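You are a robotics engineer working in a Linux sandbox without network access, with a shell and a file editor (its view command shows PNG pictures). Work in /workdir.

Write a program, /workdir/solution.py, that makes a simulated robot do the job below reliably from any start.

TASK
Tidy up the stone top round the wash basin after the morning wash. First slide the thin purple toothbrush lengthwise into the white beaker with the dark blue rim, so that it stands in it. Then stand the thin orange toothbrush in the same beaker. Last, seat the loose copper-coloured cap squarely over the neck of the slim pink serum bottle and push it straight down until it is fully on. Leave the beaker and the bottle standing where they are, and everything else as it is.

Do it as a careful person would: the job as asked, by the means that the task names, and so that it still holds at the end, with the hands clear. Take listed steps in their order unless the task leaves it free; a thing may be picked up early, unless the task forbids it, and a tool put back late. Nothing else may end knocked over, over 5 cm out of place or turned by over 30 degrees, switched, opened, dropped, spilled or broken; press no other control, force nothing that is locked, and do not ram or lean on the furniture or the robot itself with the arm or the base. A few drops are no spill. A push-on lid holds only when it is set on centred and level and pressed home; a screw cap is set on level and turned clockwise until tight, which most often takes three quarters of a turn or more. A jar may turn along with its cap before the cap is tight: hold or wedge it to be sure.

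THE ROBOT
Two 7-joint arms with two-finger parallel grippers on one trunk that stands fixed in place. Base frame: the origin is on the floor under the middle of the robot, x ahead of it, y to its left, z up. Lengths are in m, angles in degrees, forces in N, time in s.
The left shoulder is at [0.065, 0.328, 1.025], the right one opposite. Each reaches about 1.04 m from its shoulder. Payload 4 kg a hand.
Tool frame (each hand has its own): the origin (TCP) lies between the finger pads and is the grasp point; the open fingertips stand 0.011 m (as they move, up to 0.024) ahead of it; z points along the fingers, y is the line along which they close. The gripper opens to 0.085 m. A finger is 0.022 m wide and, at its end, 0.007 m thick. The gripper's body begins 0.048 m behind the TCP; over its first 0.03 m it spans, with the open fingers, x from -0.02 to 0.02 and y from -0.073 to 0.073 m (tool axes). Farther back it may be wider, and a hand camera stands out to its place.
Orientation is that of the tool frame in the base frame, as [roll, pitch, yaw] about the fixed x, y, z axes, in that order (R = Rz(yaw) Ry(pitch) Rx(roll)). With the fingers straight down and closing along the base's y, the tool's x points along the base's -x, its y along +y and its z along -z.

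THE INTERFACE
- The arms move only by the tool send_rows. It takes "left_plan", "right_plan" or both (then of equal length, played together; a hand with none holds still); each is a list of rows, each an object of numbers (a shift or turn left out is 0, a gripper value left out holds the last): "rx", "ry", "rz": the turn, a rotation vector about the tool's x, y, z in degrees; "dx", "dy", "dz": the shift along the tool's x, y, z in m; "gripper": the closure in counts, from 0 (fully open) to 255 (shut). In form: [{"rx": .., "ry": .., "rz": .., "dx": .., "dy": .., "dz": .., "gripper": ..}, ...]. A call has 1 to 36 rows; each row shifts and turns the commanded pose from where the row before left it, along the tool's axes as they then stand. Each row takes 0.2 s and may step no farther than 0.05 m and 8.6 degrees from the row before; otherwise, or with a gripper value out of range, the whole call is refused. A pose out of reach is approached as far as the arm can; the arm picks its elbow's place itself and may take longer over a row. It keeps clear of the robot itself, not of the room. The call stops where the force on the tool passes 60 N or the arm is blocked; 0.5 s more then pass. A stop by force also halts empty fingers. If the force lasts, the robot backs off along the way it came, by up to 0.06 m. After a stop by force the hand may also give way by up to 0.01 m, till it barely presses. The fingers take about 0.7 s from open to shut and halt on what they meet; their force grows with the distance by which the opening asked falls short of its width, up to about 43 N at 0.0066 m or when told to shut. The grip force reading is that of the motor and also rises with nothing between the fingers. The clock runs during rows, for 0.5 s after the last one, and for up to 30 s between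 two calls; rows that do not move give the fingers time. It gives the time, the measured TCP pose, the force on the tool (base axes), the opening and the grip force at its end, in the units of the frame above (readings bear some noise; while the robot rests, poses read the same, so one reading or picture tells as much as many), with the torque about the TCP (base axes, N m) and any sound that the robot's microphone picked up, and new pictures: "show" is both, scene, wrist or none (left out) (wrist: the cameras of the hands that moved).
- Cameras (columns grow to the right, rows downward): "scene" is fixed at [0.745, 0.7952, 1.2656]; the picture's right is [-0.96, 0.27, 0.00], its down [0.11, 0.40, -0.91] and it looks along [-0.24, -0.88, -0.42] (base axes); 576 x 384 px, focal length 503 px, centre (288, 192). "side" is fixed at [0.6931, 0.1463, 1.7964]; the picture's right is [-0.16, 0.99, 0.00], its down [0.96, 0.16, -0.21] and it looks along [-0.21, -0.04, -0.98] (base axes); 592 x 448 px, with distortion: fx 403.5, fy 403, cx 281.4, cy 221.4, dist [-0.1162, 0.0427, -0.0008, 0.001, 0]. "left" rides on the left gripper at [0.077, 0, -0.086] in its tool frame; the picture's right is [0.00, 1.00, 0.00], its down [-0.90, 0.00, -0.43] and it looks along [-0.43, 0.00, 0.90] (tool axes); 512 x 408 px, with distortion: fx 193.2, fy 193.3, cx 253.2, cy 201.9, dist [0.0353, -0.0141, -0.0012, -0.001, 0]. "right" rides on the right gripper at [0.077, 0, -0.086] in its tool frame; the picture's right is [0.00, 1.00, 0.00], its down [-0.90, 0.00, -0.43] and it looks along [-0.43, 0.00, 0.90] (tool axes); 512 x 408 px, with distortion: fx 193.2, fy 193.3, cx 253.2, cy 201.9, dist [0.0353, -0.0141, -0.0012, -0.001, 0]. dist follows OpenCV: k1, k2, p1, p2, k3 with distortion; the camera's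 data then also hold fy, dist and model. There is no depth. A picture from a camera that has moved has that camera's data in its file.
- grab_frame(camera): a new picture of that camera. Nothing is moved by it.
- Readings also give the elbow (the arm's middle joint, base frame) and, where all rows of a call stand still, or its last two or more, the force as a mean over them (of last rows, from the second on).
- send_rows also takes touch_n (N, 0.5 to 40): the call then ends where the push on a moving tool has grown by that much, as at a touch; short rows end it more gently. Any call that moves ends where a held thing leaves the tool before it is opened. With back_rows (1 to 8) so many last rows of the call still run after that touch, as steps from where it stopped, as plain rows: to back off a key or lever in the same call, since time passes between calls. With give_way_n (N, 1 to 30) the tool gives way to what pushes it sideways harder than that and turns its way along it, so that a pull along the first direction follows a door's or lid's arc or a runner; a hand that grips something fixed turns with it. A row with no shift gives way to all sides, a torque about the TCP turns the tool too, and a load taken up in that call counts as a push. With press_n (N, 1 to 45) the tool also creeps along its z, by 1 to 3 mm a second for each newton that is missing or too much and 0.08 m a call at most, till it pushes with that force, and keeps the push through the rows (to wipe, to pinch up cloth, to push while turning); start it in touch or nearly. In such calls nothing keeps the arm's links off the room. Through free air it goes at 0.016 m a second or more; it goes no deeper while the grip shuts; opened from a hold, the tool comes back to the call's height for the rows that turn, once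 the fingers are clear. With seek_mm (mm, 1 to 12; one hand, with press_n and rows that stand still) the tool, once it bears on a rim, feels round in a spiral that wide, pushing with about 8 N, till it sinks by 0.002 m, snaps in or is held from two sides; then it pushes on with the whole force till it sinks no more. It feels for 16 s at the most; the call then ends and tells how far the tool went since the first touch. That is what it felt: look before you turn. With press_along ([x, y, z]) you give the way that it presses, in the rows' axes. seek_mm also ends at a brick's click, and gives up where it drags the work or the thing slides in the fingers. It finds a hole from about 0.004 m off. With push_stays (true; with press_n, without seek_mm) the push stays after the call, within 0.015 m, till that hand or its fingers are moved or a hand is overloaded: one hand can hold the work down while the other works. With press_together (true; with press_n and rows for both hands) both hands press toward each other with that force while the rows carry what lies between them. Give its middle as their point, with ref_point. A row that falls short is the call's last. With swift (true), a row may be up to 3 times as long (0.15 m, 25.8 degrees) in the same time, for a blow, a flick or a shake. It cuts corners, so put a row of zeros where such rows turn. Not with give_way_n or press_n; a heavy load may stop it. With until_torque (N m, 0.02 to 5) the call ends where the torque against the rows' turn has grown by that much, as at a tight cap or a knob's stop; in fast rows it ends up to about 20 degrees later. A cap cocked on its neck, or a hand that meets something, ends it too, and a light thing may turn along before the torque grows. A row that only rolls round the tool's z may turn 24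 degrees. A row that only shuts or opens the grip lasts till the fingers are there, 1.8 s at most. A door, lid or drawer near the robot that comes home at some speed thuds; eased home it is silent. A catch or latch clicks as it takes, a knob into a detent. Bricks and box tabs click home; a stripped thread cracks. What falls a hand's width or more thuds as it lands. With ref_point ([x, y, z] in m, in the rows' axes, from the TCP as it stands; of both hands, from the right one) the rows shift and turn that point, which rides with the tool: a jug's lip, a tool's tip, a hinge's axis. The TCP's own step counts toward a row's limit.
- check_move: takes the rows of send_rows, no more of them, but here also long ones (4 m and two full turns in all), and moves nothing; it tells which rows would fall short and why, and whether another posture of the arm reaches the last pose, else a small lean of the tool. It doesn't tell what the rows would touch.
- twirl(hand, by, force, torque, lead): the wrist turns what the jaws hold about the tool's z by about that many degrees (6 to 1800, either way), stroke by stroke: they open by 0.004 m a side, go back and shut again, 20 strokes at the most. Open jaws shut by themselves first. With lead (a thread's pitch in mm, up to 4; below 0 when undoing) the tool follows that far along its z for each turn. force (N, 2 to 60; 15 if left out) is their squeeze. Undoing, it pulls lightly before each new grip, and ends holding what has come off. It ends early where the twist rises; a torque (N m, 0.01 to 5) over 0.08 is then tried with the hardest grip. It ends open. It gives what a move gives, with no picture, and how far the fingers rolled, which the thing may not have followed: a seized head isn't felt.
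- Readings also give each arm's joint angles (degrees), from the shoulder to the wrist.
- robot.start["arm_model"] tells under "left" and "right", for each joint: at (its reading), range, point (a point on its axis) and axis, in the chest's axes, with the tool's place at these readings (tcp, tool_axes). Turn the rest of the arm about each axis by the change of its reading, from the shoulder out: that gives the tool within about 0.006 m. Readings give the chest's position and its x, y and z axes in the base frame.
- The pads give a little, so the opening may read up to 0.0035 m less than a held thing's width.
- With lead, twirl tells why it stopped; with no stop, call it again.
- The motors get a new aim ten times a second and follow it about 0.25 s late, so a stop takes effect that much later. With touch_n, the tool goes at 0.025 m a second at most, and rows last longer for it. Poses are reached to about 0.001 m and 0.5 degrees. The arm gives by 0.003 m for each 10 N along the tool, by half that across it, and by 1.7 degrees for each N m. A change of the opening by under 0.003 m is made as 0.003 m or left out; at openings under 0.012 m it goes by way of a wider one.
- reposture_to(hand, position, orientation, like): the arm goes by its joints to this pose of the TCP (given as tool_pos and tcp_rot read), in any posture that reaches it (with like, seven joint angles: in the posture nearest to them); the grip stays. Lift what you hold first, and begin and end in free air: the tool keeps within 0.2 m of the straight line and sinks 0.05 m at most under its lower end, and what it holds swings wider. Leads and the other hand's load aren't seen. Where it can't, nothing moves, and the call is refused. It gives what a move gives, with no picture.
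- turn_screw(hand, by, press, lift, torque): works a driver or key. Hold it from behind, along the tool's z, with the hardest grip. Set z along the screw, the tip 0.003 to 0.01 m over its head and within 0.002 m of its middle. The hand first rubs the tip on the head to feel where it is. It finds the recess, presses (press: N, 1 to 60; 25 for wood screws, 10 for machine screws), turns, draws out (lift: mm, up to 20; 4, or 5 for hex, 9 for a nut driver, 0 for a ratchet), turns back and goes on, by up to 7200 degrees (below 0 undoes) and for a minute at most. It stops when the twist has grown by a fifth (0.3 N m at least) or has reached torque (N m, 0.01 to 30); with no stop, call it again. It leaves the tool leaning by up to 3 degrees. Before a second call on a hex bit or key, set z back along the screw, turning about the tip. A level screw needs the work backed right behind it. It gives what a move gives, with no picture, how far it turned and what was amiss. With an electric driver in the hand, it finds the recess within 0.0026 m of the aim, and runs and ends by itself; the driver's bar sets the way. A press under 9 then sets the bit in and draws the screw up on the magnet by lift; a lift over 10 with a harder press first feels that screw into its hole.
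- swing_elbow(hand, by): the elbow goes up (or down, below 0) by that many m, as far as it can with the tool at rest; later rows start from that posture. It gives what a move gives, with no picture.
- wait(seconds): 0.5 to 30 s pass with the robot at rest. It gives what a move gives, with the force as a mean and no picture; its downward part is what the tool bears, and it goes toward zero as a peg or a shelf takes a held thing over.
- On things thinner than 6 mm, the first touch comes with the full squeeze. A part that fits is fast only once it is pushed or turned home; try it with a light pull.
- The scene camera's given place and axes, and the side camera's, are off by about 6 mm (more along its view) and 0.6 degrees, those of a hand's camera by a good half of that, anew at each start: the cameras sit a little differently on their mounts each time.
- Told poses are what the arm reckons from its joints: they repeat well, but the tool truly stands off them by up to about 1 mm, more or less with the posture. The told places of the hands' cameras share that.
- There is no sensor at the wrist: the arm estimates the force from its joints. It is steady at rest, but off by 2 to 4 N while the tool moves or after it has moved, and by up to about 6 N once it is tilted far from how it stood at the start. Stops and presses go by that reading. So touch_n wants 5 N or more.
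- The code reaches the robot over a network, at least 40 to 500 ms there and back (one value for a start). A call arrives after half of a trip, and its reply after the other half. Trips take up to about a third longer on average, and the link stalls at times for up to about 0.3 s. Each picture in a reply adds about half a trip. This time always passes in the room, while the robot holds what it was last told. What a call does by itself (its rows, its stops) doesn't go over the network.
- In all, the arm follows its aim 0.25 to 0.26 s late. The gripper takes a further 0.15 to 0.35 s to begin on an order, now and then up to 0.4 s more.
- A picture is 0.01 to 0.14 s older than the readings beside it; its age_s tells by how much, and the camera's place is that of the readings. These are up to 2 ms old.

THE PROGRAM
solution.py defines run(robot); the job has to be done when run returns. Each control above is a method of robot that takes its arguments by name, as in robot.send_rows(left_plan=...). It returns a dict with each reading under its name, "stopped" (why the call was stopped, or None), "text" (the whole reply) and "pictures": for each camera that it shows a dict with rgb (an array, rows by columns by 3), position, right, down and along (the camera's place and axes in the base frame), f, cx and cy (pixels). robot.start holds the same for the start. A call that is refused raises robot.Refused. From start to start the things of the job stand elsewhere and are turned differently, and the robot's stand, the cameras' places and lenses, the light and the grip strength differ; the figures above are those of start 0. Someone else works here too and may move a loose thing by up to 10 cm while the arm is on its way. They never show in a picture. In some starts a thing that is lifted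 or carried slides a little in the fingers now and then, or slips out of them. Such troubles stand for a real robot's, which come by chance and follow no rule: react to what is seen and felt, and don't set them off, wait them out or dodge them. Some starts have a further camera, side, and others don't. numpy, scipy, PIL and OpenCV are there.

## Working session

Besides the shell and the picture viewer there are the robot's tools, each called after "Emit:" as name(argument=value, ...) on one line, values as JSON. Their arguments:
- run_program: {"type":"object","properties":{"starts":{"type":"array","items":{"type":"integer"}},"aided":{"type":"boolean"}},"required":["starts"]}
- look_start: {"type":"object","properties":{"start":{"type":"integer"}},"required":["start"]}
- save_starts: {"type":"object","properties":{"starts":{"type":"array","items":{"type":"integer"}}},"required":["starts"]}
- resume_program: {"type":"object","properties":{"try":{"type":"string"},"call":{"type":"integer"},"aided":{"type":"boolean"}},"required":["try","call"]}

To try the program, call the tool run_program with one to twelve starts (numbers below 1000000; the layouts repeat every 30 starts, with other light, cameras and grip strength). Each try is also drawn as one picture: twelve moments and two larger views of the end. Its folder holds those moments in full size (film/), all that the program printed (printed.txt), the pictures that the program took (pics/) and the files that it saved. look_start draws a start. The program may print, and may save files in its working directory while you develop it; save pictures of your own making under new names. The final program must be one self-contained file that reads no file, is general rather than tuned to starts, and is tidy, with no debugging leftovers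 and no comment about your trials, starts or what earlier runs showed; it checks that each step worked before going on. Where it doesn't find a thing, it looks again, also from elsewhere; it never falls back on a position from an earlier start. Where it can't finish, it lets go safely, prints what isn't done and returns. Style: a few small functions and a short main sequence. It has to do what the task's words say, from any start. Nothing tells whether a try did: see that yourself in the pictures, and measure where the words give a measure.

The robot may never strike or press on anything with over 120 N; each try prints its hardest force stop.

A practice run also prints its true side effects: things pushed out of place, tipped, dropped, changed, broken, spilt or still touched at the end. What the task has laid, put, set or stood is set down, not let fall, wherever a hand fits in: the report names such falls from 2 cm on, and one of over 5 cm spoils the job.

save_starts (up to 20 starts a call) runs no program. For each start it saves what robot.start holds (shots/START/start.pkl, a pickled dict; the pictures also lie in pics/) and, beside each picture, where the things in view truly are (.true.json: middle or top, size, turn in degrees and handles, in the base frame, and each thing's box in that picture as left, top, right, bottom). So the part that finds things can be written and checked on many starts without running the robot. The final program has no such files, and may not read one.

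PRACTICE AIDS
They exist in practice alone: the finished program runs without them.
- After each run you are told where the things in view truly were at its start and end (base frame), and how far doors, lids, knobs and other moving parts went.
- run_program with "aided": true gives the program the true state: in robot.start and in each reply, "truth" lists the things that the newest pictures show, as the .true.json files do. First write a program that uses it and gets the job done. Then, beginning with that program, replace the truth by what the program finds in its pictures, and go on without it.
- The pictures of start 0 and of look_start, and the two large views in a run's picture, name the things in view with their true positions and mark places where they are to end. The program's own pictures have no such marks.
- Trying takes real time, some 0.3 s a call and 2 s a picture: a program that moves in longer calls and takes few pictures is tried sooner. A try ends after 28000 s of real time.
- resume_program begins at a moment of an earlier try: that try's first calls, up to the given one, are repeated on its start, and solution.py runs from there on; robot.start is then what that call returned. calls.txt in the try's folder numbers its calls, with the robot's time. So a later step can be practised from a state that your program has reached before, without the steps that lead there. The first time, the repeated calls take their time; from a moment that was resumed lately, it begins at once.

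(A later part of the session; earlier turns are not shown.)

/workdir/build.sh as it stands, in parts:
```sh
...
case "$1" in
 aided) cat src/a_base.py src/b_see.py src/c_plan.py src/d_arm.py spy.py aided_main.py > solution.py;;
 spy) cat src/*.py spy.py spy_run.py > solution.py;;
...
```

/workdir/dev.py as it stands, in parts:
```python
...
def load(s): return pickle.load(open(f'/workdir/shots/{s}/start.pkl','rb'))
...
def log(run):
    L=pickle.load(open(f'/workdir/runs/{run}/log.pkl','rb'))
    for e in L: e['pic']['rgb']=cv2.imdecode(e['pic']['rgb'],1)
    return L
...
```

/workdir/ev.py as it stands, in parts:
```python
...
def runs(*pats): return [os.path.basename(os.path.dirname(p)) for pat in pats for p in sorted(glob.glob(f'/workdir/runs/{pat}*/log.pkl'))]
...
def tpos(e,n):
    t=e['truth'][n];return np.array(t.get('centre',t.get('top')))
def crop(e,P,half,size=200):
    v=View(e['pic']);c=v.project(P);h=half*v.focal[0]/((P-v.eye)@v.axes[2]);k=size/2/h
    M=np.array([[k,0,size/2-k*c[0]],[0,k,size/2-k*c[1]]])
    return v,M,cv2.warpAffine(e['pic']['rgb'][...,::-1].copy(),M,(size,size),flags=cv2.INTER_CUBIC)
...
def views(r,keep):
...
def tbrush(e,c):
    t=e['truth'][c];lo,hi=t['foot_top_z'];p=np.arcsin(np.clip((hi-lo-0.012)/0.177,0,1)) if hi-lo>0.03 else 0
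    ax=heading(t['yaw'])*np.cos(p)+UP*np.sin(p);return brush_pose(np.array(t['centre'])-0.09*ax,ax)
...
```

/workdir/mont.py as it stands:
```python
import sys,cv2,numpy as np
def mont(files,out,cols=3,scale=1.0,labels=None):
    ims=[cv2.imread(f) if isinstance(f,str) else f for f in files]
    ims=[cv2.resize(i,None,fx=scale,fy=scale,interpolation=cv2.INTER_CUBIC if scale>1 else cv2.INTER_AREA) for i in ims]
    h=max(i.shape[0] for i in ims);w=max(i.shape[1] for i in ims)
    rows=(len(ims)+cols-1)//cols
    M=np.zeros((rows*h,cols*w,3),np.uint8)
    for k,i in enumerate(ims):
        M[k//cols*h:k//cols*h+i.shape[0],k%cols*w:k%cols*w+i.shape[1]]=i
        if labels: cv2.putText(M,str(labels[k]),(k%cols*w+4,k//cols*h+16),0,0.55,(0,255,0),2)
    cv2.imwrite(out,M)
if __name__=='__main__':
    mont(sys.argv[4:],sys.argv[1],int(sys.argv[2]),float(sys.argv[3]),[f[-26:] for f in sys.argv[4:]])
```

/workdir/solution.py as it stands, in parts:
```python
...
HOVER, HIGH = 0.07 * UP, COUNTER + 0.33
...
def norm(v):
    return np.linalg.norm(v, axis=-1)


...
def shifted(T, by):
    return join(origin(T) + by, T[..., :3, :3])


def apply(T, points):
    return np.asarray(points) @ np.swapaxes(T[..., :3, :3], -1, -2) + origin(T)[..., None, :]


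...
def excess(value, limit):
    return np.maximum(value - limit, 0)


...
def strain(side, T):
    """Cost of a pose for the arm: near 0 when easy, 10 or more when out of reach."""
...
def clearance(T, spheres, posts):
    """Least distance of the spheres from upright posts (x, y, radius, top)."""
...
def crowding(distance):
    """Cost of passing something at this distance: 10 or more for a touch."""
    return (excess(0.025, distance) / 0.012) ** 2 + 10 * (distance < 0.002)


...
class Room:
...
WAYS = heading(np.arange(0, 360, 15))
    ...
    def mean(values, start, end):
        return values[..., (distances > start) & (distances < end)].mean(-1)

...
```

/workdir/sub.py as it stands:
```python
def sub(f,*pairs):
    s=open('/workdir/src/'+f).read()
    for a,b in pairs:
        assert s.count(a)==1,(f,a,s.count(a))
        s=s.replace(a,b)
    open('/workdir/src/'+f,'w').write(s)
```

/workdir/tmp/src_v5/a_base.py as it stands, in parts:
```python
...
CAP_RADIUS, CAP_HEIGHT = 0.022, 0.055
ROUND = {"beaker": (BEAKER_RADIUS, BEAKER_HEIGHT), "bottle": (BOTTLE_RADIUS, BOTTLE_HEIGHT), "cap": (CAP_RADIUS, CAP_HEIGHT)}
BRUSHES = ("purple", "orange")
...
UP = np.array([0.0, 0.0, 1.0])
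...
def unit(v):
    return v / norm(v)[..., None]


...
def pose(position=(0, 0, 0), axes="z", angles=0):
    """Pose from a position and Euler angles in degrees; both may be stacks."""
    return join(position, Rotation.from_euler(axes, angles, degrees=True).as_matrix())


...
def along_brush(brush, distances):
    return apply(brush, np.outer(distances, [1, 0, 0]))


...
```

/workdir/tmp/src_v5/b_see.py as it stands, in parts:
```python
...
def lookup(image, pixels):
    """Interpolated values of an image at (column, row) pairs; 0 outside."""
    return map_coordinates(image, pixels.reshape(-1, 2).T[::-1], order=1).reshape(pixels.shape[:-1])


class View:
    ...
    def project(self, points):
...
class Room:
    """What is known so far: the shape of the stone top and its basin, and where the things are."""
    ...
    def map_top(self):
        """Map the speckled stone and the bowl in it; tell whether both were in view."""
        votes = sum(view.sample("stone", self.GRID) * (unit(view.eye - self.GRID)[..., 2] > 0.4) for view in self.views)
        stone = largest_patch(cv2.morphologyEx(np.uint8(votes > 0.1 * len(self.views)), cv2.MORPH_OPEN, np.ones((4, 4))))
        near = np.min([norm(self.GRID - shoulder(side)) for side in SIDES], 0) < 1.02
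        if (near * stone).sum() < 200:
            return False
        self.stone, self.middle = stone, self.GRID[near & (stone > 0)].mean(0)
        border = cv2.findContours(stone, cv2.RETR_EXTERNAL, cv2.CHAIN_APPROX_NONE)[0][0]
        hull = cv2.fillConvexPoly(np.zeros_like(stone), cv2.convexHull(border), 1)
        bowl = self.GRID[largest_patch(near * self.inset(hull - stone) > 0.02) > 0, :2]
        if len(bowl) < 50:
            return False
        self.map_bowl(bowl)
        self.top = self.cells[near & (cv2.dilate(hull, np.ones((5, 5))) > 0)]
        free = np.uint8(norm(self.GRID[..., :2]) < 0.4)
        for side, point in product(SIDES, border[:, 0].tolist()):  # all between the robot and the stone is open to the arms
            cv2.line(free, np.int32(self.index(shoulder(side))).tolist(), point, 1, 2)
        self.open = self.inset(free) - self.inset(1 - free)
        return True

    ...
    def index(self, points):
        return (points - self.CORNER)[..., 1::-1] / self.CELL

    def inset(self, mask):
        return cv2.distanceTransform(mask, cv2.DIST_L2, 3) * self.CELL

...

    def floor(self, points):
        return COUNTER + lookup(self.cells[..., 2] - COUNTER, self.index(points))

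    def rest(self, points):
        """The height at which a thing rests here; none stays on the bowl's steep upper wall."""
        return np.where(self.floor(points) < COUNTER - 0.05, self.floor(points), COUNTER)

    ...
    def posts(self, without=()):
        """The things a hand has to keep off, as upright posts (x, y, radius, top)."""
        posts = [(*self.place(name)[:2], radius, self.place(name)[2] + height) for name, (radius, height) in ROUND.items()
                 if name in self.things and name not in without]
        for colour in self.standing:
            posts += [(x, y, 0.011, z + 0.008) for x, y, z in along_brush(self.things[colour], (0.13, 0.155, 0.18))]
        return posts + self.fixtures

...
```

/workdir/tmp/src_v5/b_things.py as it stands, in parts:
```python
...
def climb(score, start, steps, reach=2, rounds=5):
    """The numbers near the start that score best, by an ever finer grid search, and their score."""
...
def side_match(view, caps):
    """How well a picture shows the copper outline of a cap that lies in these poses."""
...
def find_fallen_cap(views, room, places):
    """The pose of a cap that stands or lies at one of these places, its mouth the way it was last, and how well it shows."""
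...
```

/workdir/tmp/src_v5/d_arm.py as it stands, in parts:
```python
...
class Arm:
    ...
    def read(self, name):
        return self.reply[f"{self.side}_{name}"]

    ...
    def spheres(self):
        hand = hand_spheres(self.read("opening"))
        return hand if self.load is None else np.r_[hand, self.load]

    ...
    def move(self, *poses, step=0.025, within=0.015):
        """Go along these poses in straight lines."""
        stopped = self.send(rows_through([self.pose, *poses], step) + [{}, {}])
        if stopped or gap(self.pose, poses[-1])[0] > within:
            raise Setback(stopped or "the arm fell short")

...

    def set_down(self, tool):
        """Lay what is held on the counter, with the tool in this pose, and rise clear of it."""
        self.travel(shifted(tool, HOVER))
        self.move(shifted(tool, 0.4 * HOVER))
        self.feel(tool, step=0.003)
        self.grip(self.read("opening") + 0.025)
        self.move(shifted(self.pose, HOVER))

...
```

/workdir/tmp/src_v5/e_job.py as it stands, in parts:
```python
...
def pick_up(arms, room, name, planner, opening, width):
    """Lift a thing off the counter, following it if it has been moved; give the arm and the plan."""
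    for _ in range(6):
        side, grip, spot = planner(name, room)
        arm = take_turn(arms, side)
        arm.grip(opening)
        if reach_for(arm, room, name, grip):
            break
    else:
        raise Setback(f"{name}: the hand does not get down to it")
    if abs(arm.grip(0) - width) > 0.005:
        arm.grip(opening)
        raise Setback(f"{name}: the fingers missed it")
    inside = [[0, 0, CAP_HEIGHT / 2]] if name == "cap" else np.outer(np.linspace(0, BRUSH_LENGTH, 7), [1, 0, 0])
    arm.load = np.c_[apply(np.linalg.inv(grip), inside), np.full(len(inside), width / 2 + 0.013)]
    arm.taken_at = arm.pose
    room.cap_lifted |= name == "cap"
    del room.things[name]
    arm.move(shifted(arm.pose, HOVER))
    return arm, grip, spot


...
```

View /workdir/tmp/m.png

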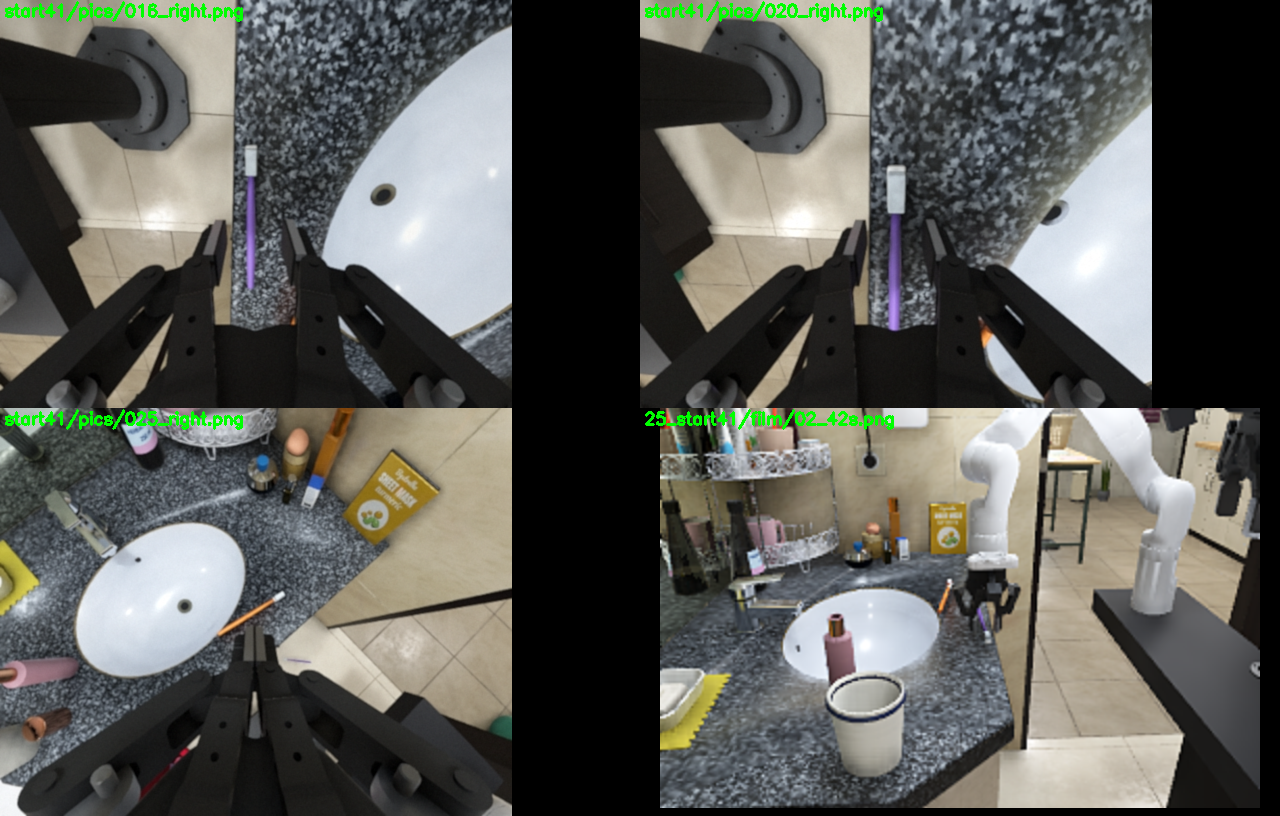

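```bash
cd /workdir && for f in runs/*/trace.txt; do grep -n -B2 -A0 "left the tool" $f | cut -c1-170 | sed "s|^|$(basename $(dirname $f)) |"; grep -A40 "left the tool" $f | grep -m2 CHANGE | cut -c1-140; done 2>/dev/null | head -120
```

```text
006_start4 33-  #40 81.7 send_ r [0.6149, -0.5485, 0.8295] F[-2.7, 1.4, 0.1] op0.0101 q[-18, 50, 6, 69, -6, 61, 107]  
006_start4 34-INHAND shut orange 81.7 [45.9 -0.2 17.6] -0.1
006_start4 35:  #42 83.1 send_ r [0.6138, -0.5481, 0.8988] F[-1.2, 1.7, 0.2] op0.0 q[-18, 45, 6, 65, -4, 69, 106] stopped in row 4 (right hand): the held thing left the tool; the co
006_start4 36:SETBACK stopped in row 4 (right hand): the held thing left the tool; the commanded pose is now the measured one
008_start13 42-  #52 101.0 send_ r [0.6033, -0.4906, 0.8286] F[-1.8, 1.4, -1.1] op0.01 q[-16, 46, 0, 77, 0, 56, 66]  
008_start13 43-INHAND shut orange 101.0 [-46.6   0.4  16.7] -0.1
008_start13 44:  #54 102.6 send_ r [0.6036, -0.4914, 0.899] F[-0.9, 1.2, -1.5] op0.0 q[-16, 41, 0, 72, 0, 65, 65] stopped in row 5 (right hand): the held thing left the tool; the com
008_start13 45:SETBACK stopped in row 5 (right hand): the held thing left the tool; the commanded pose is now the measured one
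CHANGE orange [-0.032 -0.225 -0.297] yaw -87.0 96.0 tilt 90 t 138.7 142.8 orange_left
008_start19 10-  #13 38.8 send_ l [0.5182, 0.0057, 0.8281] F[0.6, 2.3, 1.3] op0.0099 q[25, 47, -18, 78, 16, 56, -49]  
008_start19 11-INHAND shut purple 38.8 [46.8  0.5 16.2] -0.1
008_start19 12:  #15 40.8 send_ l [0.5193, 0.0065, 0.8979] F[0.9, 1.4, -1.5] op0.0 q[24, 42, -19, 73, 14, 65, -47] stopped in row 5 (left hand): the held thing left the tool; the com
008_start19 13:SETBACK stopped in row 5 (left hand): the held thing left the tool; the commanded pose is now the measured one
008_start4 17-  #21 52.2 send_ l [0.6069, 0.095, 0.8281] F[0.4, -0.6, 0.0] op0.0101 q[17, 50, -11, 69, 9, 60, -116]  
008_start4 18-INHAND shut purple 52.2 [-45.    0.3  16.3] -0.2
008_start4 19:  #23 53.7 send_ l [0.606, 0.0967, 0.8989] F[-0.1, 0.1, 1.5] op0.0 q[18, 46, -10, 64, 8, 69, -115] stopped in row 4 (left hand): the held thing left the tool; the comm
008_start4 20:SETBACK stopped in row 4 (left hand): the held thing left the tool; the commanded pose is now the measured one
008_start4 --
008_start4 54-  #66 117.5 send_ r [0.6264, -0.4632, 0.8285] F[-2.5, 0.0, 2.4] op0.0101 q[-5, 48, 15, 73, -13, 59, -74]  
008_start4 55-INHAND shut orange 117.5 [40.2 -0.1 16.5] 0.0
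008_start4 56:  #68 118.9 send_ r [0.6264, -0.4637, 0.8986] F[-0.7, 2.5, 0.7] op0.0 q[-4, 44, 17, 68, -12, 68, -76] stopped in row 5 (right hand): the held thing left the tool; the 
008_start4 57:SETBACK stopped in row 5 (right hand): the held thing left the tool; the commanded pose is now the measured one
CHANGE orange [ 0.003 -0.001  0.   ] yaw -107.0 -107.0 tilt 90 t 127.0 128.8 orange_at
010_start10 20-PICKED purple left None
010_start10 21-OFFSET -1.9
010_start10 22:  #17 43.1 send_ l [0.5424, 0.1678, 0.898] F[-0.7, 1.8, -1.4] op0.0 q[19, 34, 1, 86, -1, 59, -87] stopped in row 4 (left hand): the held thing left the tool; the comma
010_start10 --
010_start10 73-PICKED orange right None
010_start10 74-OFFSET -1.0
010_start10 75:  #65 132.2 send_ r [0.5646, -0.1791, 0.8988] F[0.0, 0.0, -1.4] op0.0 q[15, 36, -1, 82, 1, 60, 63] stopped in row 5 (right hand): the held thing left the tool; the com
010_start2 17-PICKED purple left None
010_start2 18-OFFSET 1.2
010_start2 19:  #14 36.6 send_ l [0.4801, 0.4028, 0.8984] F[0.7, -0.3, 1.1] op0.0 q[2, 25, 16, 103, -9, 51, 65] stopped in row 5 (left hand): the held thing left the tool; the comma
010_start7 52-OFFSET -2.3
010_start7 53-  #44 119.6 send_ r [0.528, -0.391, 0.9009] F[-1.2, -2.2, 0.0] op0.0101 q[-1, 35, 23, 89, -28, 68, -44]  
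010_start7 54:  #45 122.3 send_ r [0.6098, -0.1978, 0.9428] F[-3.1, -1.1, 1.6] op0.0 q[11, 31, 11, 87, -29, 54, -24] stopped in row 9 (right hand): the held thing left the tool; the
011_start17 56-TURN -12.25 tail-true [ 31.7  -5.4 -24.8]
011_start17 57-COST 1.1 
011_start17 58:  #48 118.9 send_ l [0.4757, 0.783, 1.089] F[1.6, 3.3, 0.5] op0.0 q[-76, 39, 0, 107, -106, 79, 145] stopped in row 1 (left hand): the held thing left the tool; the com
011_start20 52-PICKED orange right None
011_start20 53-OFFSET -2.6
011_start20 54:  #44 115.8 send_ r [0.5482, -0.2371, 0.8993] F[-0.9, 1.2, -2.3] op0.0 q[9, 33, -2, 88, 1, 57, 94] stopped in row 5 (right hand): the held thing left the tool; the com
CHANGE purple [ 0.002 -0.007  0.002] yaw -6.0 0.0 tilt 58 t 168.7 173.8 stand_brush:orange
011_start25 52-PICKED orange left None
011_start25 53-OFFSET -0.4
011_start25 54:  #44 100.2 send_ l [0.5611, -0.1482, 0.9006] F[-0.5, -1.3, 0.2] op0.0 q[44, 57, -10, 41, 17, 77, 24] stopped in row 5 (left hand): the held thing left the tool; the c
016_start7 425-  #370 838.3 send_ r [0.5794, -0.3398, 0.8289] F[0.2, -0.3, 1.3] op0.0101 q[9, 42, 18, 89, -15, 51, -70]  
016_start7 426-CHANGE orange [ 0.002 -0.006  0.   ] yaw -84.0 -84.0 tilt 0 t 838.3 839.7 pick_up:orange
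016_start7 427:  #371 839.7 send_ r [0.5796, -0.3402, 0.8988] F[-0.7, 1.4, 0.0] op0.0 q[10, 36, 19, 84, -13, 61, -72] stopped in row 4 (right hand): the held thing left the tool 
CHANGE orange [0.   0.   0.07] yaw -84.0 -84.0 tilt 0 t 900.9 902.7 pick_up:orange
017_start11 113-LOCATE orange 1 True q 0.88 [ 0.758 -0.139  0.665] [-4.3 -4.8  6.9]
017_start11 114-  #97 238.3 send_ r [0.7429, -0.1809, 0.6742] F[0.6, -1.3, -1.1] op0.01 q[14, 73, 23, 51, -43, 57, -93]  
017_start11 115:  #98 239.9 send_ r [0.7427, -0.1809, 0.7447] F[0.5, -1.9, -1.8] op0.0 q[15, 67, 24, 52, -41, 62, -96] stopped in row 5 (right hand): the held thing left the tool 
017_start20 30-  #25 59.0 send_ l [0.5922, 0.0664, 0.8286] F[1.3, 0.8, 0.2] op0.0099 q[25, 49, -2, 70, 1, 59, -126]  
017_start20 31-CHANGE purple [-0.008  0.014  0.   ] yaw 99.0 100.0 tilt 0 t 59.0 60.5 pick_up:purple
017_start20 32:  #26 60.5 send_ l [0.5921, 0.0662, 0.8993] F[1.6, 0.8, 0.9] op0.0 q[25, 45, -1, 65, 1, 69, -126] stopped in row 5 (left hand): the held thing left the tool 
CHANGE purple [0.   0.   0.07] yaw 101.0 101.0 tilt 0 t 116.0 117.8 pick_up:purple
020_start15 67-COST 0.4 
020_start15 68-  #58 131.5 send_ l [0.8166, 0.2938, 1.1346] F[3.0, -0.6, 0.0] op0.0099 q[4, 45, 12, 29, -14, 76, 9]  
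020_start15 69:  #59 133.4 repos l [0.8505, 0.2973, 1.1256] F[4.9, -1.8, 0.3] op0.0 q[4, 45, 12, 34, -14, 64, 9] stopped (left hand): the held thing left the tool thud
020_start15 --
020_start15 109-LOCATE purple 1 True q 1.51 [0.629 0.115 0.81 ] [ 0.8  2.7 -2.5]
020_start15 110-  #94 206.0 send_ l [0.6221, 0.0697, 0.8285] F[0.1, 1.2, 2.4] op0.0099 q[22, 53, -4, 62, 4, 64, 72]  
020_start15 111:  #95 207.2 send_ l [0.6216, 0.0692, 0.8977] F[0.2, 0.8, -1.0] op0.0 q[22, 49, -5, 57, 4, 73, 72] stopped in row 5 (left hand): the held thing left the tool 
020_start15 --
020_start15 177-  #152 333.8 send_ r [0.664, -0.3354, 0.9005] F[0.6, -0.1, -1.5] op0.0099 q[0, 55, 20, 48, -27, 89, -42]  
020_start15 178-PICKED orange right None
020_start15 179:  #153 335.3 send_ r [0.7082, -0.2319, 0.9248] F[0.9, -0.2, -2.4] op0.0 q[6, 50, 13, 54, -28, 74, -25] stopped in row 5 (right hand): the held thing left the tool 
020_start15 --
020_start15 223-  #192 424.9 send_ l [0.635, 0.0247, 0.8989] F[1.5, -0.7, -2.0] op0.0099 q[28, 54, 0, 46, 0, 79, -109]  
020_start15 224-PICKED orange left None
020_start15 225:  #193 426.4 send_ l [0.6551, 0.0548, 1.0001] F[2.1, -0.4, -0.2] op0.0 q[25, 50, 0, 36, 1, 89, -96] stopped in row 6 (left hand): the held thing left the tool 
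020_start7 96-  #84 216.2 send_ r [0.5256, -0.3939, 0.8308] F[-1.1, -0.1, 1.2] op0.0101 q[-14, 40, 4, 93, -19, 55, -50]  
020_start7 97-CHANGE orange [ 0.001 -0.003  0.   ] yaw -80.0 -80.0 tilt 0 t 216.2 217.6 pick_up:orange
020_start7 98:  #85 217.6 send_ r [0.5257, -0.3941, 0.9006] F[-2.2, 0.0, -0.2] op0.0 q[-13, 34, 5, 89, -17, 65, -53] stopped in row 4 (right hand): the held thing left the tool 
020_start7 --
020_start7 197-  #169 438.2 send_ l [0.6651, 0.1992, 0.8466] F[0.9, -0.3, -0.8] op0.0436 q[35, 65, 10, 50, 32, 83, -118]  
020_start7 198-CHANGE cap [ 0.008 -0.05  -0.006] yaw -90.0 -170.0 tilt 90 t 438.2 439.7 pick_up:cap
020_start7 199:  #170 439.7 send_ l [0.6648, 0.1986, 0.9166] F[0.1, -0.6, -3.1] op0.032 q[35, 60, 11, 48, 32, 88, -114] stopped in row 5 (left hand): the held thing left the tool 
020_start7 --
020_start7 230-PICKED cap left 45
020_start7 231-COST 0.0 
020_start7 232:  #197 507.7 send_ l [0.8002, 0.0686, 1.0024] F[-2.1, 0.3, -1.9] op0.0023 q[6, 43, -24, 71, 37, 25, -25] stopped in row 18 (left hand): the held thing left the tool t
CHANGE orange [0.    0.001 0.07 ] yaw -80.0 -80.0 tilt 0 t 271.4 273.3 pick_up:orange
CHANGE cap [0.003 0.    0.   ] yaw -170.0 172.0 tilt 90 t 498.9 501.6 pick_up:cap
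023_start7 53-  #43 129.0 send_ r [0.6648, 0.1239, 0.9009] F[-0.9, -1.0, 2.6] op0.0432 q[23, 51, -22, 64, 13, 37, 8]  
023_start7 54-PICKED cap right relay
023_start7 55:  #44 131.0 send_ r [0.6704, 0.0018, 0.9014] F[-1.2, -0.4, 0.7] op0.0085 q[19, 48, -19, 65, 22, 50, 16] stopped in row 6 (right hand): the held thing left the tool 
```

```bash
cd /workdir && cat dev.py | head -60; ls runs/*/log.pkl | wc -l; ls runs/*/log.pkl | tr '\n' ' '
```

```text
import pickle,json,glob,numpy as np,cv2
from mont import mont
def load(s): return pickle.load(open(f'/workdir/shots/{s}/start.pkl','rb'))
def project(pic,P):
    d=np.asarray(P,float)-pic['position']
    z=d@pic['along'];z=np.where(z>0.01,z,np.nan)
    x=d@pic['right']/z;y=d@pic['down']/z
    k1,k2,p1,p2,k3=pic.get('dist',np.zeros(5))
    r=x*x+y*y; r=np.where(r<3.2,r,np.nan)
    g=1+k1*r+k2*r*r+k3*r**3
    u=x*g+2*p1*x*y+p2*(r+2*x*x);v=y*g+p1*(r+2*y*y)+2*p2*x*y
    return np.nan_to_num(np.stack([pic['f']*u+pic['cx'],pic.get('fy',pic['f'])*v+pic['cy']],-1),nan=-1e4)
def ortho(pic,z=0.804,res=0.003,xr=(-0.2,1.4),yr=(-1.1,1.1)):
    X,Y=np.meshgrid(np.arange(xr[1],xr[0],-res),np.arange(yr[1],yr[0],-res),indexing='ij')
    uv=project(pic,np.stack([X,Y,np.full_like(X,z)],-1)).astype(np.float32)
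    im=cv2.remap(pic['rgb'][...,::-1].copy(),uv[...,0],uv[...,1],cv2.INTER_LINEAR)
    for x in np.arange(-0.2,1.41,0.2):
        r=int((xr[1]-x)/res);cv2.line(im,(0,r),(9999,r),(0,160,0),1);cv2.putText(im,f'{x:.1f}',(0,r),0,0.4,(0,255,255))
    for y in np.arange(-1,1.1,0.2):
        c=int((yr[1]-y)/res);cv2.line(im,(c,0),(c,9999),(0,160,0),1);cv2.putText(im,f'{y:.1f}',(c,30),0,0.4,(0,255,255))
    return im
def truth(s):
    """true things of a start: purple/orange (tail, dir), beaker, bottle, cap"""
    T={}
    br={}
    for k in (s%30,s%30+30,s%30+60,s%30+90,s):
        for f in glob.glob(f'/workdir/shots/{k}/pics/*.true.json'):
            for t in json.load(open(f))['things']:
                if t['name']=='toothbrush': br[tuple(np.round(t['centre'],1))+(round(t['yaw']/5),)]=t
                if t['name']=='white beaker': T['beaker']=np.array(t['top'])
                if t['name']=='serum bottle': T['bottle']=np.array(t['centre'])
                if t['name']=='serum cap': T['cap']=np.array(t['centre'])
    pic=load(s%30)['pictures']['side']
    for t in br.values():
        a=np.radians(t['yaw']);u=np.array([np.cos(a),np.sin(a),0]);tail=np.array(t['centre'])-0.09*u;tail[2]=0.8095
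        uv=project(pic,tail+np.outer(np.linspace(0.01,0.14,20),u))
        best={}
        hsv=cv2.cvtColor(pic['rgb'],cv2.COLOR_RGB2HSV_FULL).astype(int)
        pm=((hsv[...,0]>175)&(hsv[...,0]<210)&(hsv[...,1]>80)).astype(np.uint8);om=((hsv[...,0]>8)&(hsv[...,0]<28)&(hsv[...,1]>120)).astype(np.uint8)
        sc=[cv2.remap(cv2.dilate(m,np.ones((15,15))),uv[None,:,0].astype('f'),uv[None,:,1].astype('f'),0).sum() for m in (pm,om)]
        T['purple' if sc[0]>sc[1] else 'orange']=(tail,u)
    extra={13:(0.69,0.19),16:(0.69,0.283),22:(0.69,0.16),26:(0.69,0.25)}
    if 'cap' not in T: T['cap_missing']=True
    return T
def log(run):
    L=pickle.load(open(f'/workdir/runs/{run}/log.pkl','rb'))
    for e in L: e['pic']['rgb']=cv2.imdecode(e['pic']['rgb'],1)
    return L
def show(run,tags,cams=('left','right'),cols=3,scale=1,out='tmp/a.png'):
    L=[e for r in run.split() for e in log(r) if e['tag'] in tags.split() and e['cam'] in cams]
    mont([e['pic']['rgb'][...,::-1].copy() for e in L],out,cols,scale,[e['tag'] for e in L])
74
runs/003_start0/log.pkl runs/005_start1/log.pkl runs/005_start4/log.pkl runs/006_start1/log.pkl runs/006_start2/log.pkl runs/006_start4/log.pkl runs/007_start4/log.pkl runs/008_start0/log.pkl runs/008_start13/log.pkl runs/008_start16/log.pkl runs/008_start19/log.pkl runs/008_start21/log.pkl runs/008_start23/log.pkl runs/008_start24/log.pkl runs/008_start27/log.pkl runs/008_start3/log.pkl runs/008_start4/log.pkl runs/008_start5/log.pkl runs/008_start9/log.pkl runs/009_start0/log.pkl runs/009_start1/log.pkl runs/010_start10/log.pkl runs/010_start11/log.pkl runs/010_start12/log.pkl runs/010_start13/log.pkl runs/010_start14/log.pkl runs/010_start2/log.pkl runs/010_start4/log.pkl runs/010_start5/log.pkl runs/010_start6/log.pkl runs/010_start7/log.pkl runs/010_start8/log.pkl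 runs/010_start9/log.pkl runs/011_start15/log.pkl runs/011_start16/log.pkl runs/011_start17/log.pkl runs/011_start18/log.pkl runs/011_start19/log.pkl runs/011_start20/log.pkl runs/011_start21/log.pkl runs/011_start22/log.pkl runs/011_start23/log.pkl runs/011_start24/log.pkl runs/011_start25/log.pkl runs/011_start26/log.pkl runs/013_start16/log.pkl runs/013_start22/log.pkl runs/013_start24/log.pkl runs/013_start7/log.pkl runs/015_start2/log.pkl runs/015_start24/log.pkl runs/015_start27/log.pkl runs/015_start28/log.pkl runs/015_start29/log.pkl runs/015_start3/log.pkl runs/015_start9/log.pkl runs/016_start2/log.pkl runs/016_start24/log.pkl runs/017_start11/log.pkl runs/017_start20/log.pkl runs/017_start7/log.pkl runs/020_start15/log.pkl runs/020_start16/log.pkl runs/020_start24/log.pkl runs/021_start7/log.pkl runs/022_start7/log.pkl runs/023_start19/log.pkl runs/023_start2/log.pkl runs/023_start24/log.pkl runs/023_start7/log.pkl runs/024_start19/log.pkl runs/024_start2/log.pkl runs/024_start24/log.pkl runs/024_start7/log.pkl 
```

```bash
cd /workdir && cat > tmp/edge.py <<'E'
import sys; sys.path.insert(0,'/workdir')
from ev import *
seen={}
for r in runs('009','010','011','015'):
    s=int(r.split('start')[1]); seen[s]=r
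ims=[];labs=[];rooms={}
for s in sorted(seen):
    r=seen[s]
    V=views(r,lambda e:e['tag'].startswith('survey') and e['t']<45)[:3]
    room=Room(dev.load(s)['pictures']); room.views+=[v for e,v in V]; room.map_top()
    border = cv2.findContours(room.stone, cv2.RETR_EXTERNAL, cv2.CHAIN_APPROX_NONE)[0][0]
    hull = cv2.fillConvexPoly(np.zeros_like(room.stone), cv2.convexHull(border), 1)
    ins=room.inset(hull); e=V[0][0]
    out=[]
    im=np.dstack([room.stone*120+hull*60]*3).astype(np.uint8); im=cv2.resize(im,None,fx=3,fy=3,interpolation=cv2.INTER_NEAREST)
    for c in BRUSHES:
        b=tbrush(e,c);P=along_brush(b,np.linspace(0,.18,7));out.append(lookup(ins,room.index(P))[[0,3,6]]*100)
        q=np.int32(room.index(P)*3+1);cv2.line(im,q[0].tolist(),q[-1].tolist(),(255,0,255) if c=='purple' else (0,140,255),2)
    for n,col in (('beaker',(255,255,255)),('bottle',(180,150,255)),('cap',(0,80,200))):
        if n in e['truth']:
            p=tpos(e,n);out.append(lookup(ins,room.index(p[None]))*100);cv2.circle(im,np.int32(room.index(p)*3+1).tolist(),int(ROUND[n][0]/0.008*3),col,1)
    print(s,*out)
    ims.append(im[::-1,::-1][30:420,120:780].copy());labs.append(str(s))
    rooms[s]=dict(truth=e['truth'])
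mont(ims[:30],'tmp/m.png',5,0.45,labs)
E
python3 tmp/edge.py
```

```text
0 [ 4.1 12.7 21.3] [2.5 1.6 0.7] [18.] [14.1] [6.9]
1 [0.  4.6 9.1] [ 9.1 10.  10.9] [8.6] [22.9] [8.2]
2 [8.3 8.6 8.3] [4.6 5.  5.3] [14.3] [15.] [10.3]
3 [ 3.4  7.3 11.2] [6.6 3.2 0. ] [13.1] [19.9] [6.2]
4 [3.1 4.1 5.2] [13.5 12.2  3.8] [14.7] [12.] [15.7]
5 [1.4 2.6 2. ] [3.4 2.3 1.7] [11.5] [20.3] [12.1]
6 [ 2.5  6.8 11.1] [ 1.7  9.6 17.6] [23.5] [7.5] [15.1]
7 [9.6 7.5 5.5] [0.8 2.5 4.1] [10.6] [25.6] [8.7]
8 [6.8 4.7 2.6] [ 4.8 13.2 21.2] [23.6] [4.8] [12.8]
9 [9.8 4.3 0. ] [ 0.6  6.4 12.2] [21.3] [14.9] [12.2]
10 [0.5 3.  3.5] [5.7 7.1 8.4] [20.] [15.1] [5.2]
11 [3.6 3.2 2.7] [11.7 10.2  8.7] [9.6] [24.8] [16.3]
12 [6.4 5.  0.4] [ 7.3  8.9 10. ] [14.9] [15.8] [10.3]
13 [16.6  8.4  0.1] [ 0.   7.2 13.4] [24.8] [16.2]
14 [12.  11.4  7.4] [1.3 5.2 8.3] [9.8] [19.5] [6.2]
15 [ 0.1  6.6 13.8] [ 6.  10.4 14.2] [20.2] [17.2] [15.9]
16 [1.4 3.4 3.8] [13.6  6.2  0. ] [9.5] [19.9]
17 [8.  5.5 3.7] [ 3.2 11.4 19.6] [10.3] [22.3] [6.6]
18 [14.1  7.3  0.4] [12.8  8.8  5.5] [19.5] [18.4] [6.6]
19 [17.1  8.5  0. ] [16.5 11.1  4.9] [10.8] [7.4] [8.1]
20 [9.7 7.6 6.3] [10.5  7.8  5.2] [12.7] [25.1] [13.]
21 [10.9  6.9  3.7] [18.2 10.   1.9] [10.5] [15.9] [15.2]
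22 [6.2 5.2 4.1] [11.4  7.5  3.6] [16.1] [11.3]
23 [11.2  7.9  3.9] [14.3 12.2 10.1] [18.7] [7.4] [13.5]
24 [4.3 3.  1.1] [ 9.7 10.8 11.6] [15.1] [17.3] [16.4]
25 [1.7 5.7 6.8] [4.2 6.9 8.8] [12.] [16.7] [6.7]
26 [ 6.   8.6 10.4] [ 0.   7.5 14.9] [14.5] [18.4]
27 [ 5.   8.1 10.4] [8.7 6.3 4.7] [19.5] [17.] [12.8]
28 [7.1 8.4 9. ] [1.6 5.6 9.7] [20.1] [8.5] [16.1]
29 [4.7 3.6 2.6] [0.9 0.9 0.9] [11.7] [20.8] [12.3]
```

View /workdir/tmp/m.png

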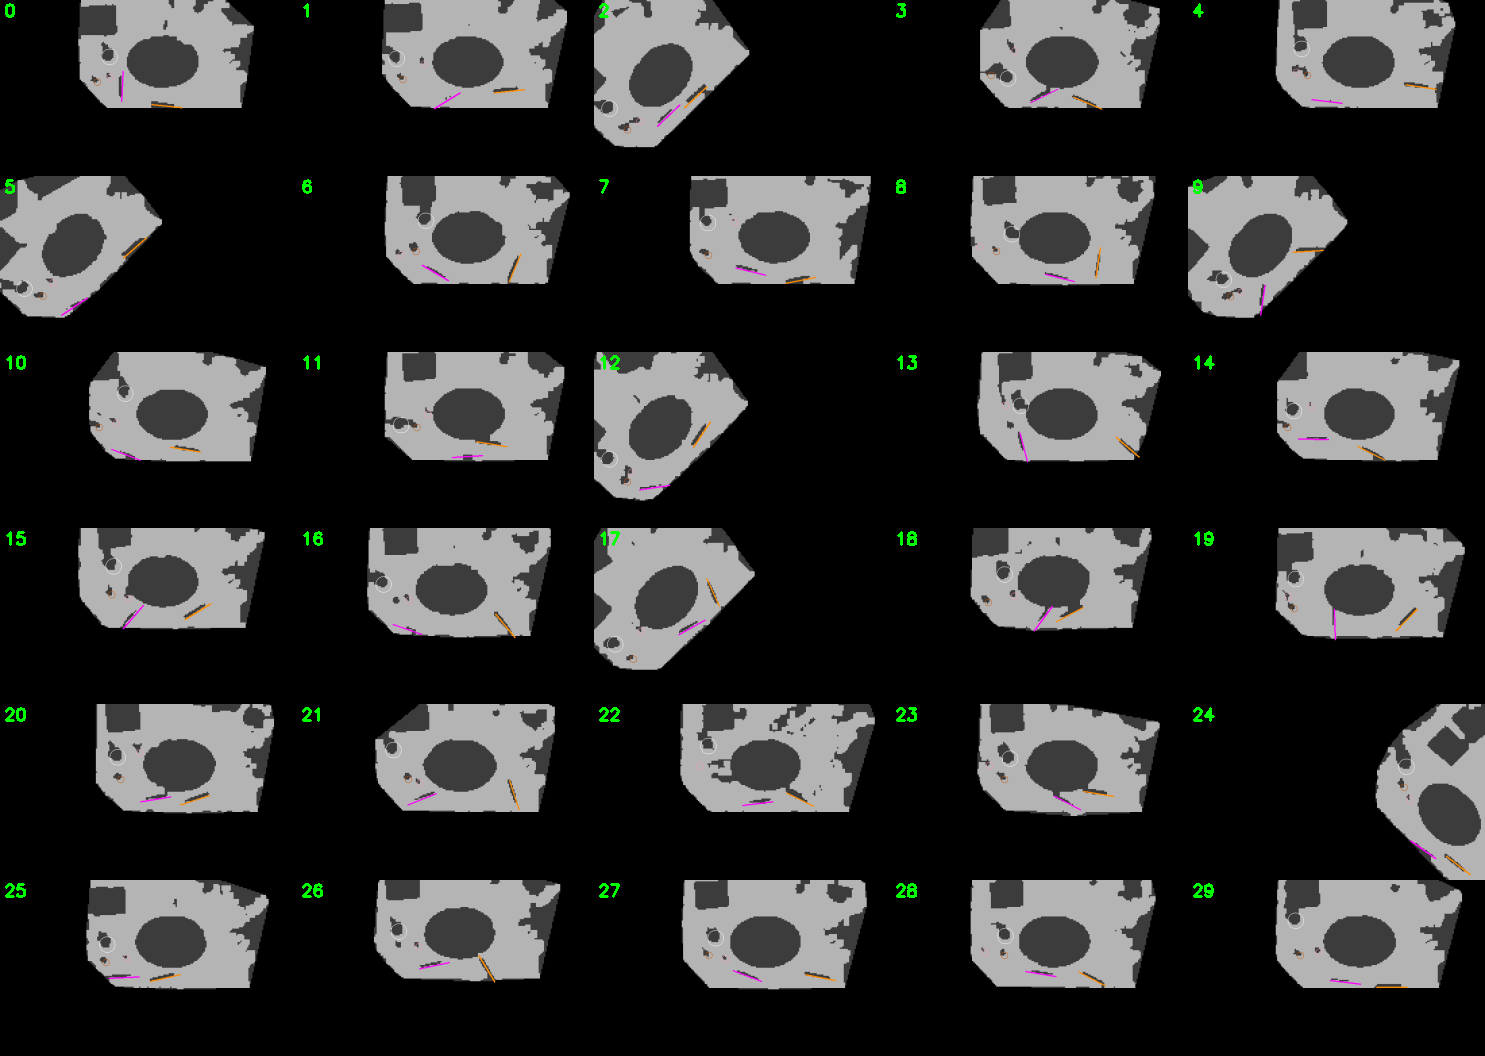

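```bash
cd /workdir && cat sub.py && python3 - <<'E'
from sub import sub
sub('b_see.py',
("""        self.top = self.cells[near & (cv2.dilate(hull, np.ones((5, 5))) > 0)]
""","""        self.top, self.inside = self.cells[near & (cv2.dilate(hull, np.ones((5, 5))) > 0)], self.inset(hull)
"""),
("""    def floor(self, points):
""","""    def edge_distance(self, points):
        return lookup(self.inside, self.index(points))

    def floor(self, points):
"""))
sub('d_arm.py',
("""    def set_down(self, tool):
""","""    def lift(self):
        \"\"\"Raise the load, on a slant away from the top's edge as far as there is room.\"\"\"
        shifts = np.multiply.outer(np.linspace(0, 0.06, 5), WAYS).reshape(-1, 3)
        way = shifted(self.pose, np.multiply.outer((0.5, 1), HOVER + shifts))
        edge = self.room.edge_distance(apply(way[-1], self.load[:, :3]).mean(-2))
        cost = crowding(clearance(way, self.spheres(), self.room.posts()).min(0)) + strain(self.side, way[-1])
        self.move(way[-1, (cost + 100 * excess(0.075, edge) + 30 * norm(shifts)).argmin()])

    def set_down(self, tool):
"""))
sub('e_job.py',
("""    del room.things[name]
    arm.move(shifted(arm.pose, HOVER))
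""","""    del room.things[name]
    arm.lift()
"""))
E
./build.sh spy && cat dropcap.py >> solution.py; cat tmp/c3.py
```

```text
def sub(f,*pairs):
    s=open('/workdir/src/'+f).read()
    for a,b in pairs:
        assert s.count(a)==1,(f,a,s.count(a))
        s=s.replace(a,b)
    open('/workdir/src/'+f,'w').write(s)
1237 solution.py
exec(open('ev.py').read())
np.set_printoptions(precision=2)
for r in ("024_start7",):
    L=dev.log(r);V=views(r,lambda e:e['tag'].startswith('survey'))
    room=Room({e['cam']:e['pic'] for e in L[:4]});room.views+=[v for e,v in V][:8];room.map_top()
    S=V[-5:];e=S[-1][0];P=tpos(e,'cap');vs=[v for e,v in S]
    f,q=find_fallen_cap(vs,room,room.top);print(r,q,apply(f,[[0,0,.0275]])[0]*1000,P*1000,f[:3,2],room.floor(P))
    def poses(n): return pose(n[...,:3],'ZY',n[...,3:])@pose(-CAP_HEIGHT/2*UP)
    n,t=climb(lambda n:norm(np.stack([excess(side_match(v,poses(n)),0) for v in vs],-1)),[0.7825,-0.239,0.68,0,90],[.004,.004,.006,22,8],rounds=3,reach=4)
    print(n[:3]*1000,n[3:],[round(float(side_match(v,poses(n[None]))[0]),2) for v in vs])
    if r[-1]=='7': mont([np.uint8(255*cv2.merge([cv2.warpAffine(v.layers['copper'],crop(e,P,0.09,220)[1],(220,220))]*3)) for e,v in S],'tmp/a.png',5,1)
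print(room.floor(n[:3]),[round(float(room.floor(n[:3]+k*heading(n[3]))),3) for k in (-.027,.027)])
for z in (.665,.67,.675,.68,.685,.69,.695):
    m,t=climb(lambda n:norm(np.stack([excess(side_match(v,poses(n)),0) for v in vs],-1)),[*n[:2],z,n[3],90],[.004,.004,0,8,0],rounds=3);print(z,m[:2]*1000,[round(float(side_match(v,poses(m[None]))[0]),2) for v in vs])
for v in vs:
    m,t=climb(lambda n:side_match(v,poses(n)),[.8,-.23,.675,90,90],[.004,.004,0,8,0],rounds=3,reach=8);print(m[:2]*1000,m[3],round(t,2))
print([e['t'] for e,v in S])
```

```bash
cd /workdir && cat > tmp/c4.py <<'E'
exec(open('ev.py').read())
np.set_printoptions(precision=2)
r="024_start7"
L=dev.log(r);V=views(r,lambda e:e['tag'].startswith('survey'))
room=Room({e['cam']:e['pic'] for e in L[:4]});room.views+=[v for e,v in V][:8];room.map_top()
S=V[-5:];e=S[-1][0];P=tpos(e,'cap');vs=[v for e,v in S]
print(e['truth']['cap'],[x['t'] for x,v in S])
f,q=find_fallen_cap(vs,room,room.top);print(r,q,apply(f,[[0,0,.0275]])[0]*1000,P*1000,f[:3,2],room.floor(P))
ims=[]
for e,v in S:
    _,M,im=crop(e,P,0.09,260)
    for z in (0,CAP_HEIGHT):
        uv=v.project(apply(f,CAP_RADIUS*WAYS+z*UP))@M[:,:2].T+M[:,2]
        cv2.polylines(im,[np.int32(uv)],True,(0,255,0),1)
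    c=v.project(P)@M[:,:2].T+M[:,2];cv2.circle(im,np.int32(c).tolist(),2,(255,0,255),-1)
    ims.append(im)
ims+=[np.uint8(255*cv2.merge([cv2.warpAffine(v.layers['copper'],crop(e,P,0.09,260)[1],(260,260))]*3)) for e,v in S]
mont(ims,'tmp/a.png',5,1)
E
python3 tmp/c4.py
```

```text
{'name': 'serum cap', 'centre': [0.734, -0.239, 0.676], 'size': [0.044, 0.044, 0.055], 'yaw': -36.0, 'tilt': 104, 'foot_top_z': [0.64, 0.711], 't': 274.7} [456.7, 460.8, 464.8, 467.9, 471.0]
024_start7 0.33914733 [ 782.5  -239.    676.29] [ 734. -239.  676.] [0. 0. 1.] 0.6525918086967324
```

View /workdir/tmp/a.png

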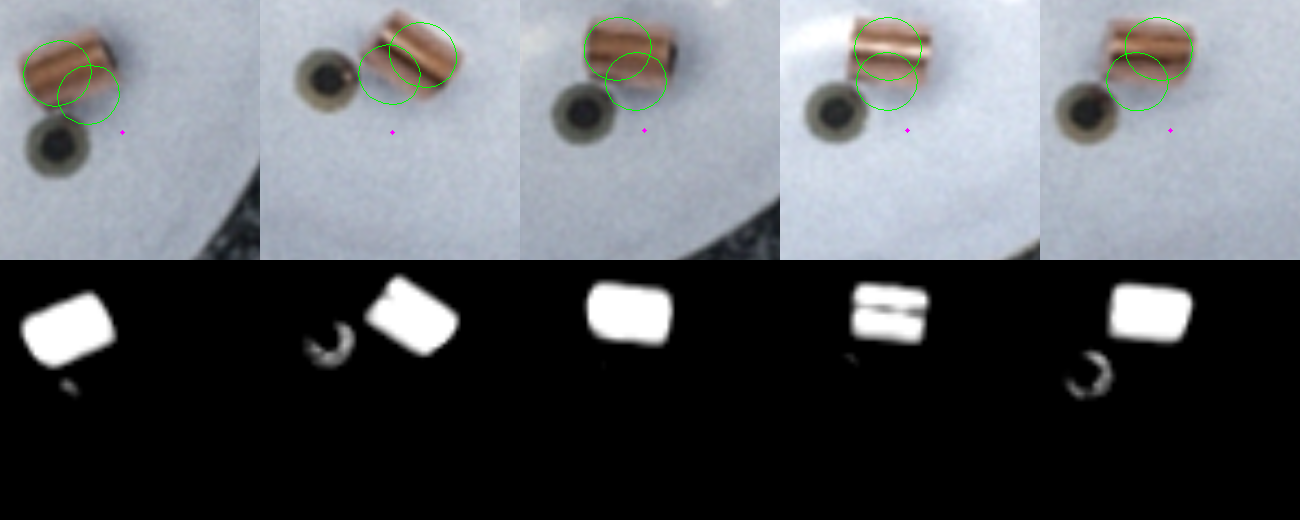

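```bash
cd /workdir && cat >> tmp/c4.py <<'E'
def poses(n): return pose(n[...,:3],'ZY',n[...,3:])@pose(-CAP_HEIGHT/2*UP)
# triangulate blob centre
A=np.zeros((3,3));b=np.zeros(3)
for e,v in S:
    c=v.project(np.array([.79,-.235,.676]));m=v.layers['copper']>0.9;ys,xs=np.nonzero(m);k=np.hypot(xs-c[0],ys-c[1])<14
    uv=np.array([[xs[k].mean(),ys[k].mean()]]);xy=cv2.undistortPoints(uv[None],np.array([[v.focal[0],0,v.centre[0]],[0,v.focal[1],v.centre[1]],[0,0,1]]),v.dist)[0,0]
    d=unit(np.r_[xy,1]@v.axes);Pm=np.eye(3)-np.outer(d,d);A+=Pm;b+=Pm@v.eye
C=np.linalg.solve(A,b);print('tri',C*1000,room.rest(C))
n,t=climb(lambda n:norm(np.stack([excess(side_match(v,poses(n)),0) for v in vs],-1)),[*C,90,90],[.002,.002,.002,5,5],rounds=3,reach=3)
print(n[:3]*1000,n[3:],[round(float(side_match(v,poses(n[None]))[0]),2) for v in vs])
ims=[]
for e,v in S:
    _,M,im=crop(e,C,0.06,260);caps=poses(n[None]);pts=[]
    o=v.sample;v.sample=lambda l,p:(pts.append(p),o(l,p))[1];side_match(v,caps);v.sample=o
    mk=np.uint8(255*cv2.merge([cv2.warpAffine(v.layers['copper'],M,(260,260))]*3))
    for p,col in zip(pts,((0,200,0),(0,0,255))):
        for c in v.project(p.reshape(-1,3))@M[:,:2].T+M[:,2]: cv2.circle(mk,np.int32(c).tolist(),2,col,-1);cv2.circle(im,np.int32(c).tolist(),2,col,-1)
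    ims+=[im,mk]
mont(ims[::2]+ims[1::2],'tmp/a.png',5,1)
E
python3 tmp/c4.py
```

```text
{'name': 'serum cap', 'centre': [0.734, -0.239, 0.676], 'size': [0.044, 0.044, 0.055], 'yaw': -36.0, 'tilt': 104, 'foot_top_z': [0.64, 0.711], 't': 274.7} [456.7, 460.8, 464.8, 467.9, 471.0]
024_start7 0.33914733 [ 782.5  -239.    676.29] [ 734. -239.  676.] [0. 0. 1.] 0.6525918086967324
tri [ 790.19 -242.39  680.12] 0.6498255901976242
[ 781.69 -243.39  685.12] [72.5 80. ] [0.36, 0.25, 0.36, 0.27, 0.25]
```

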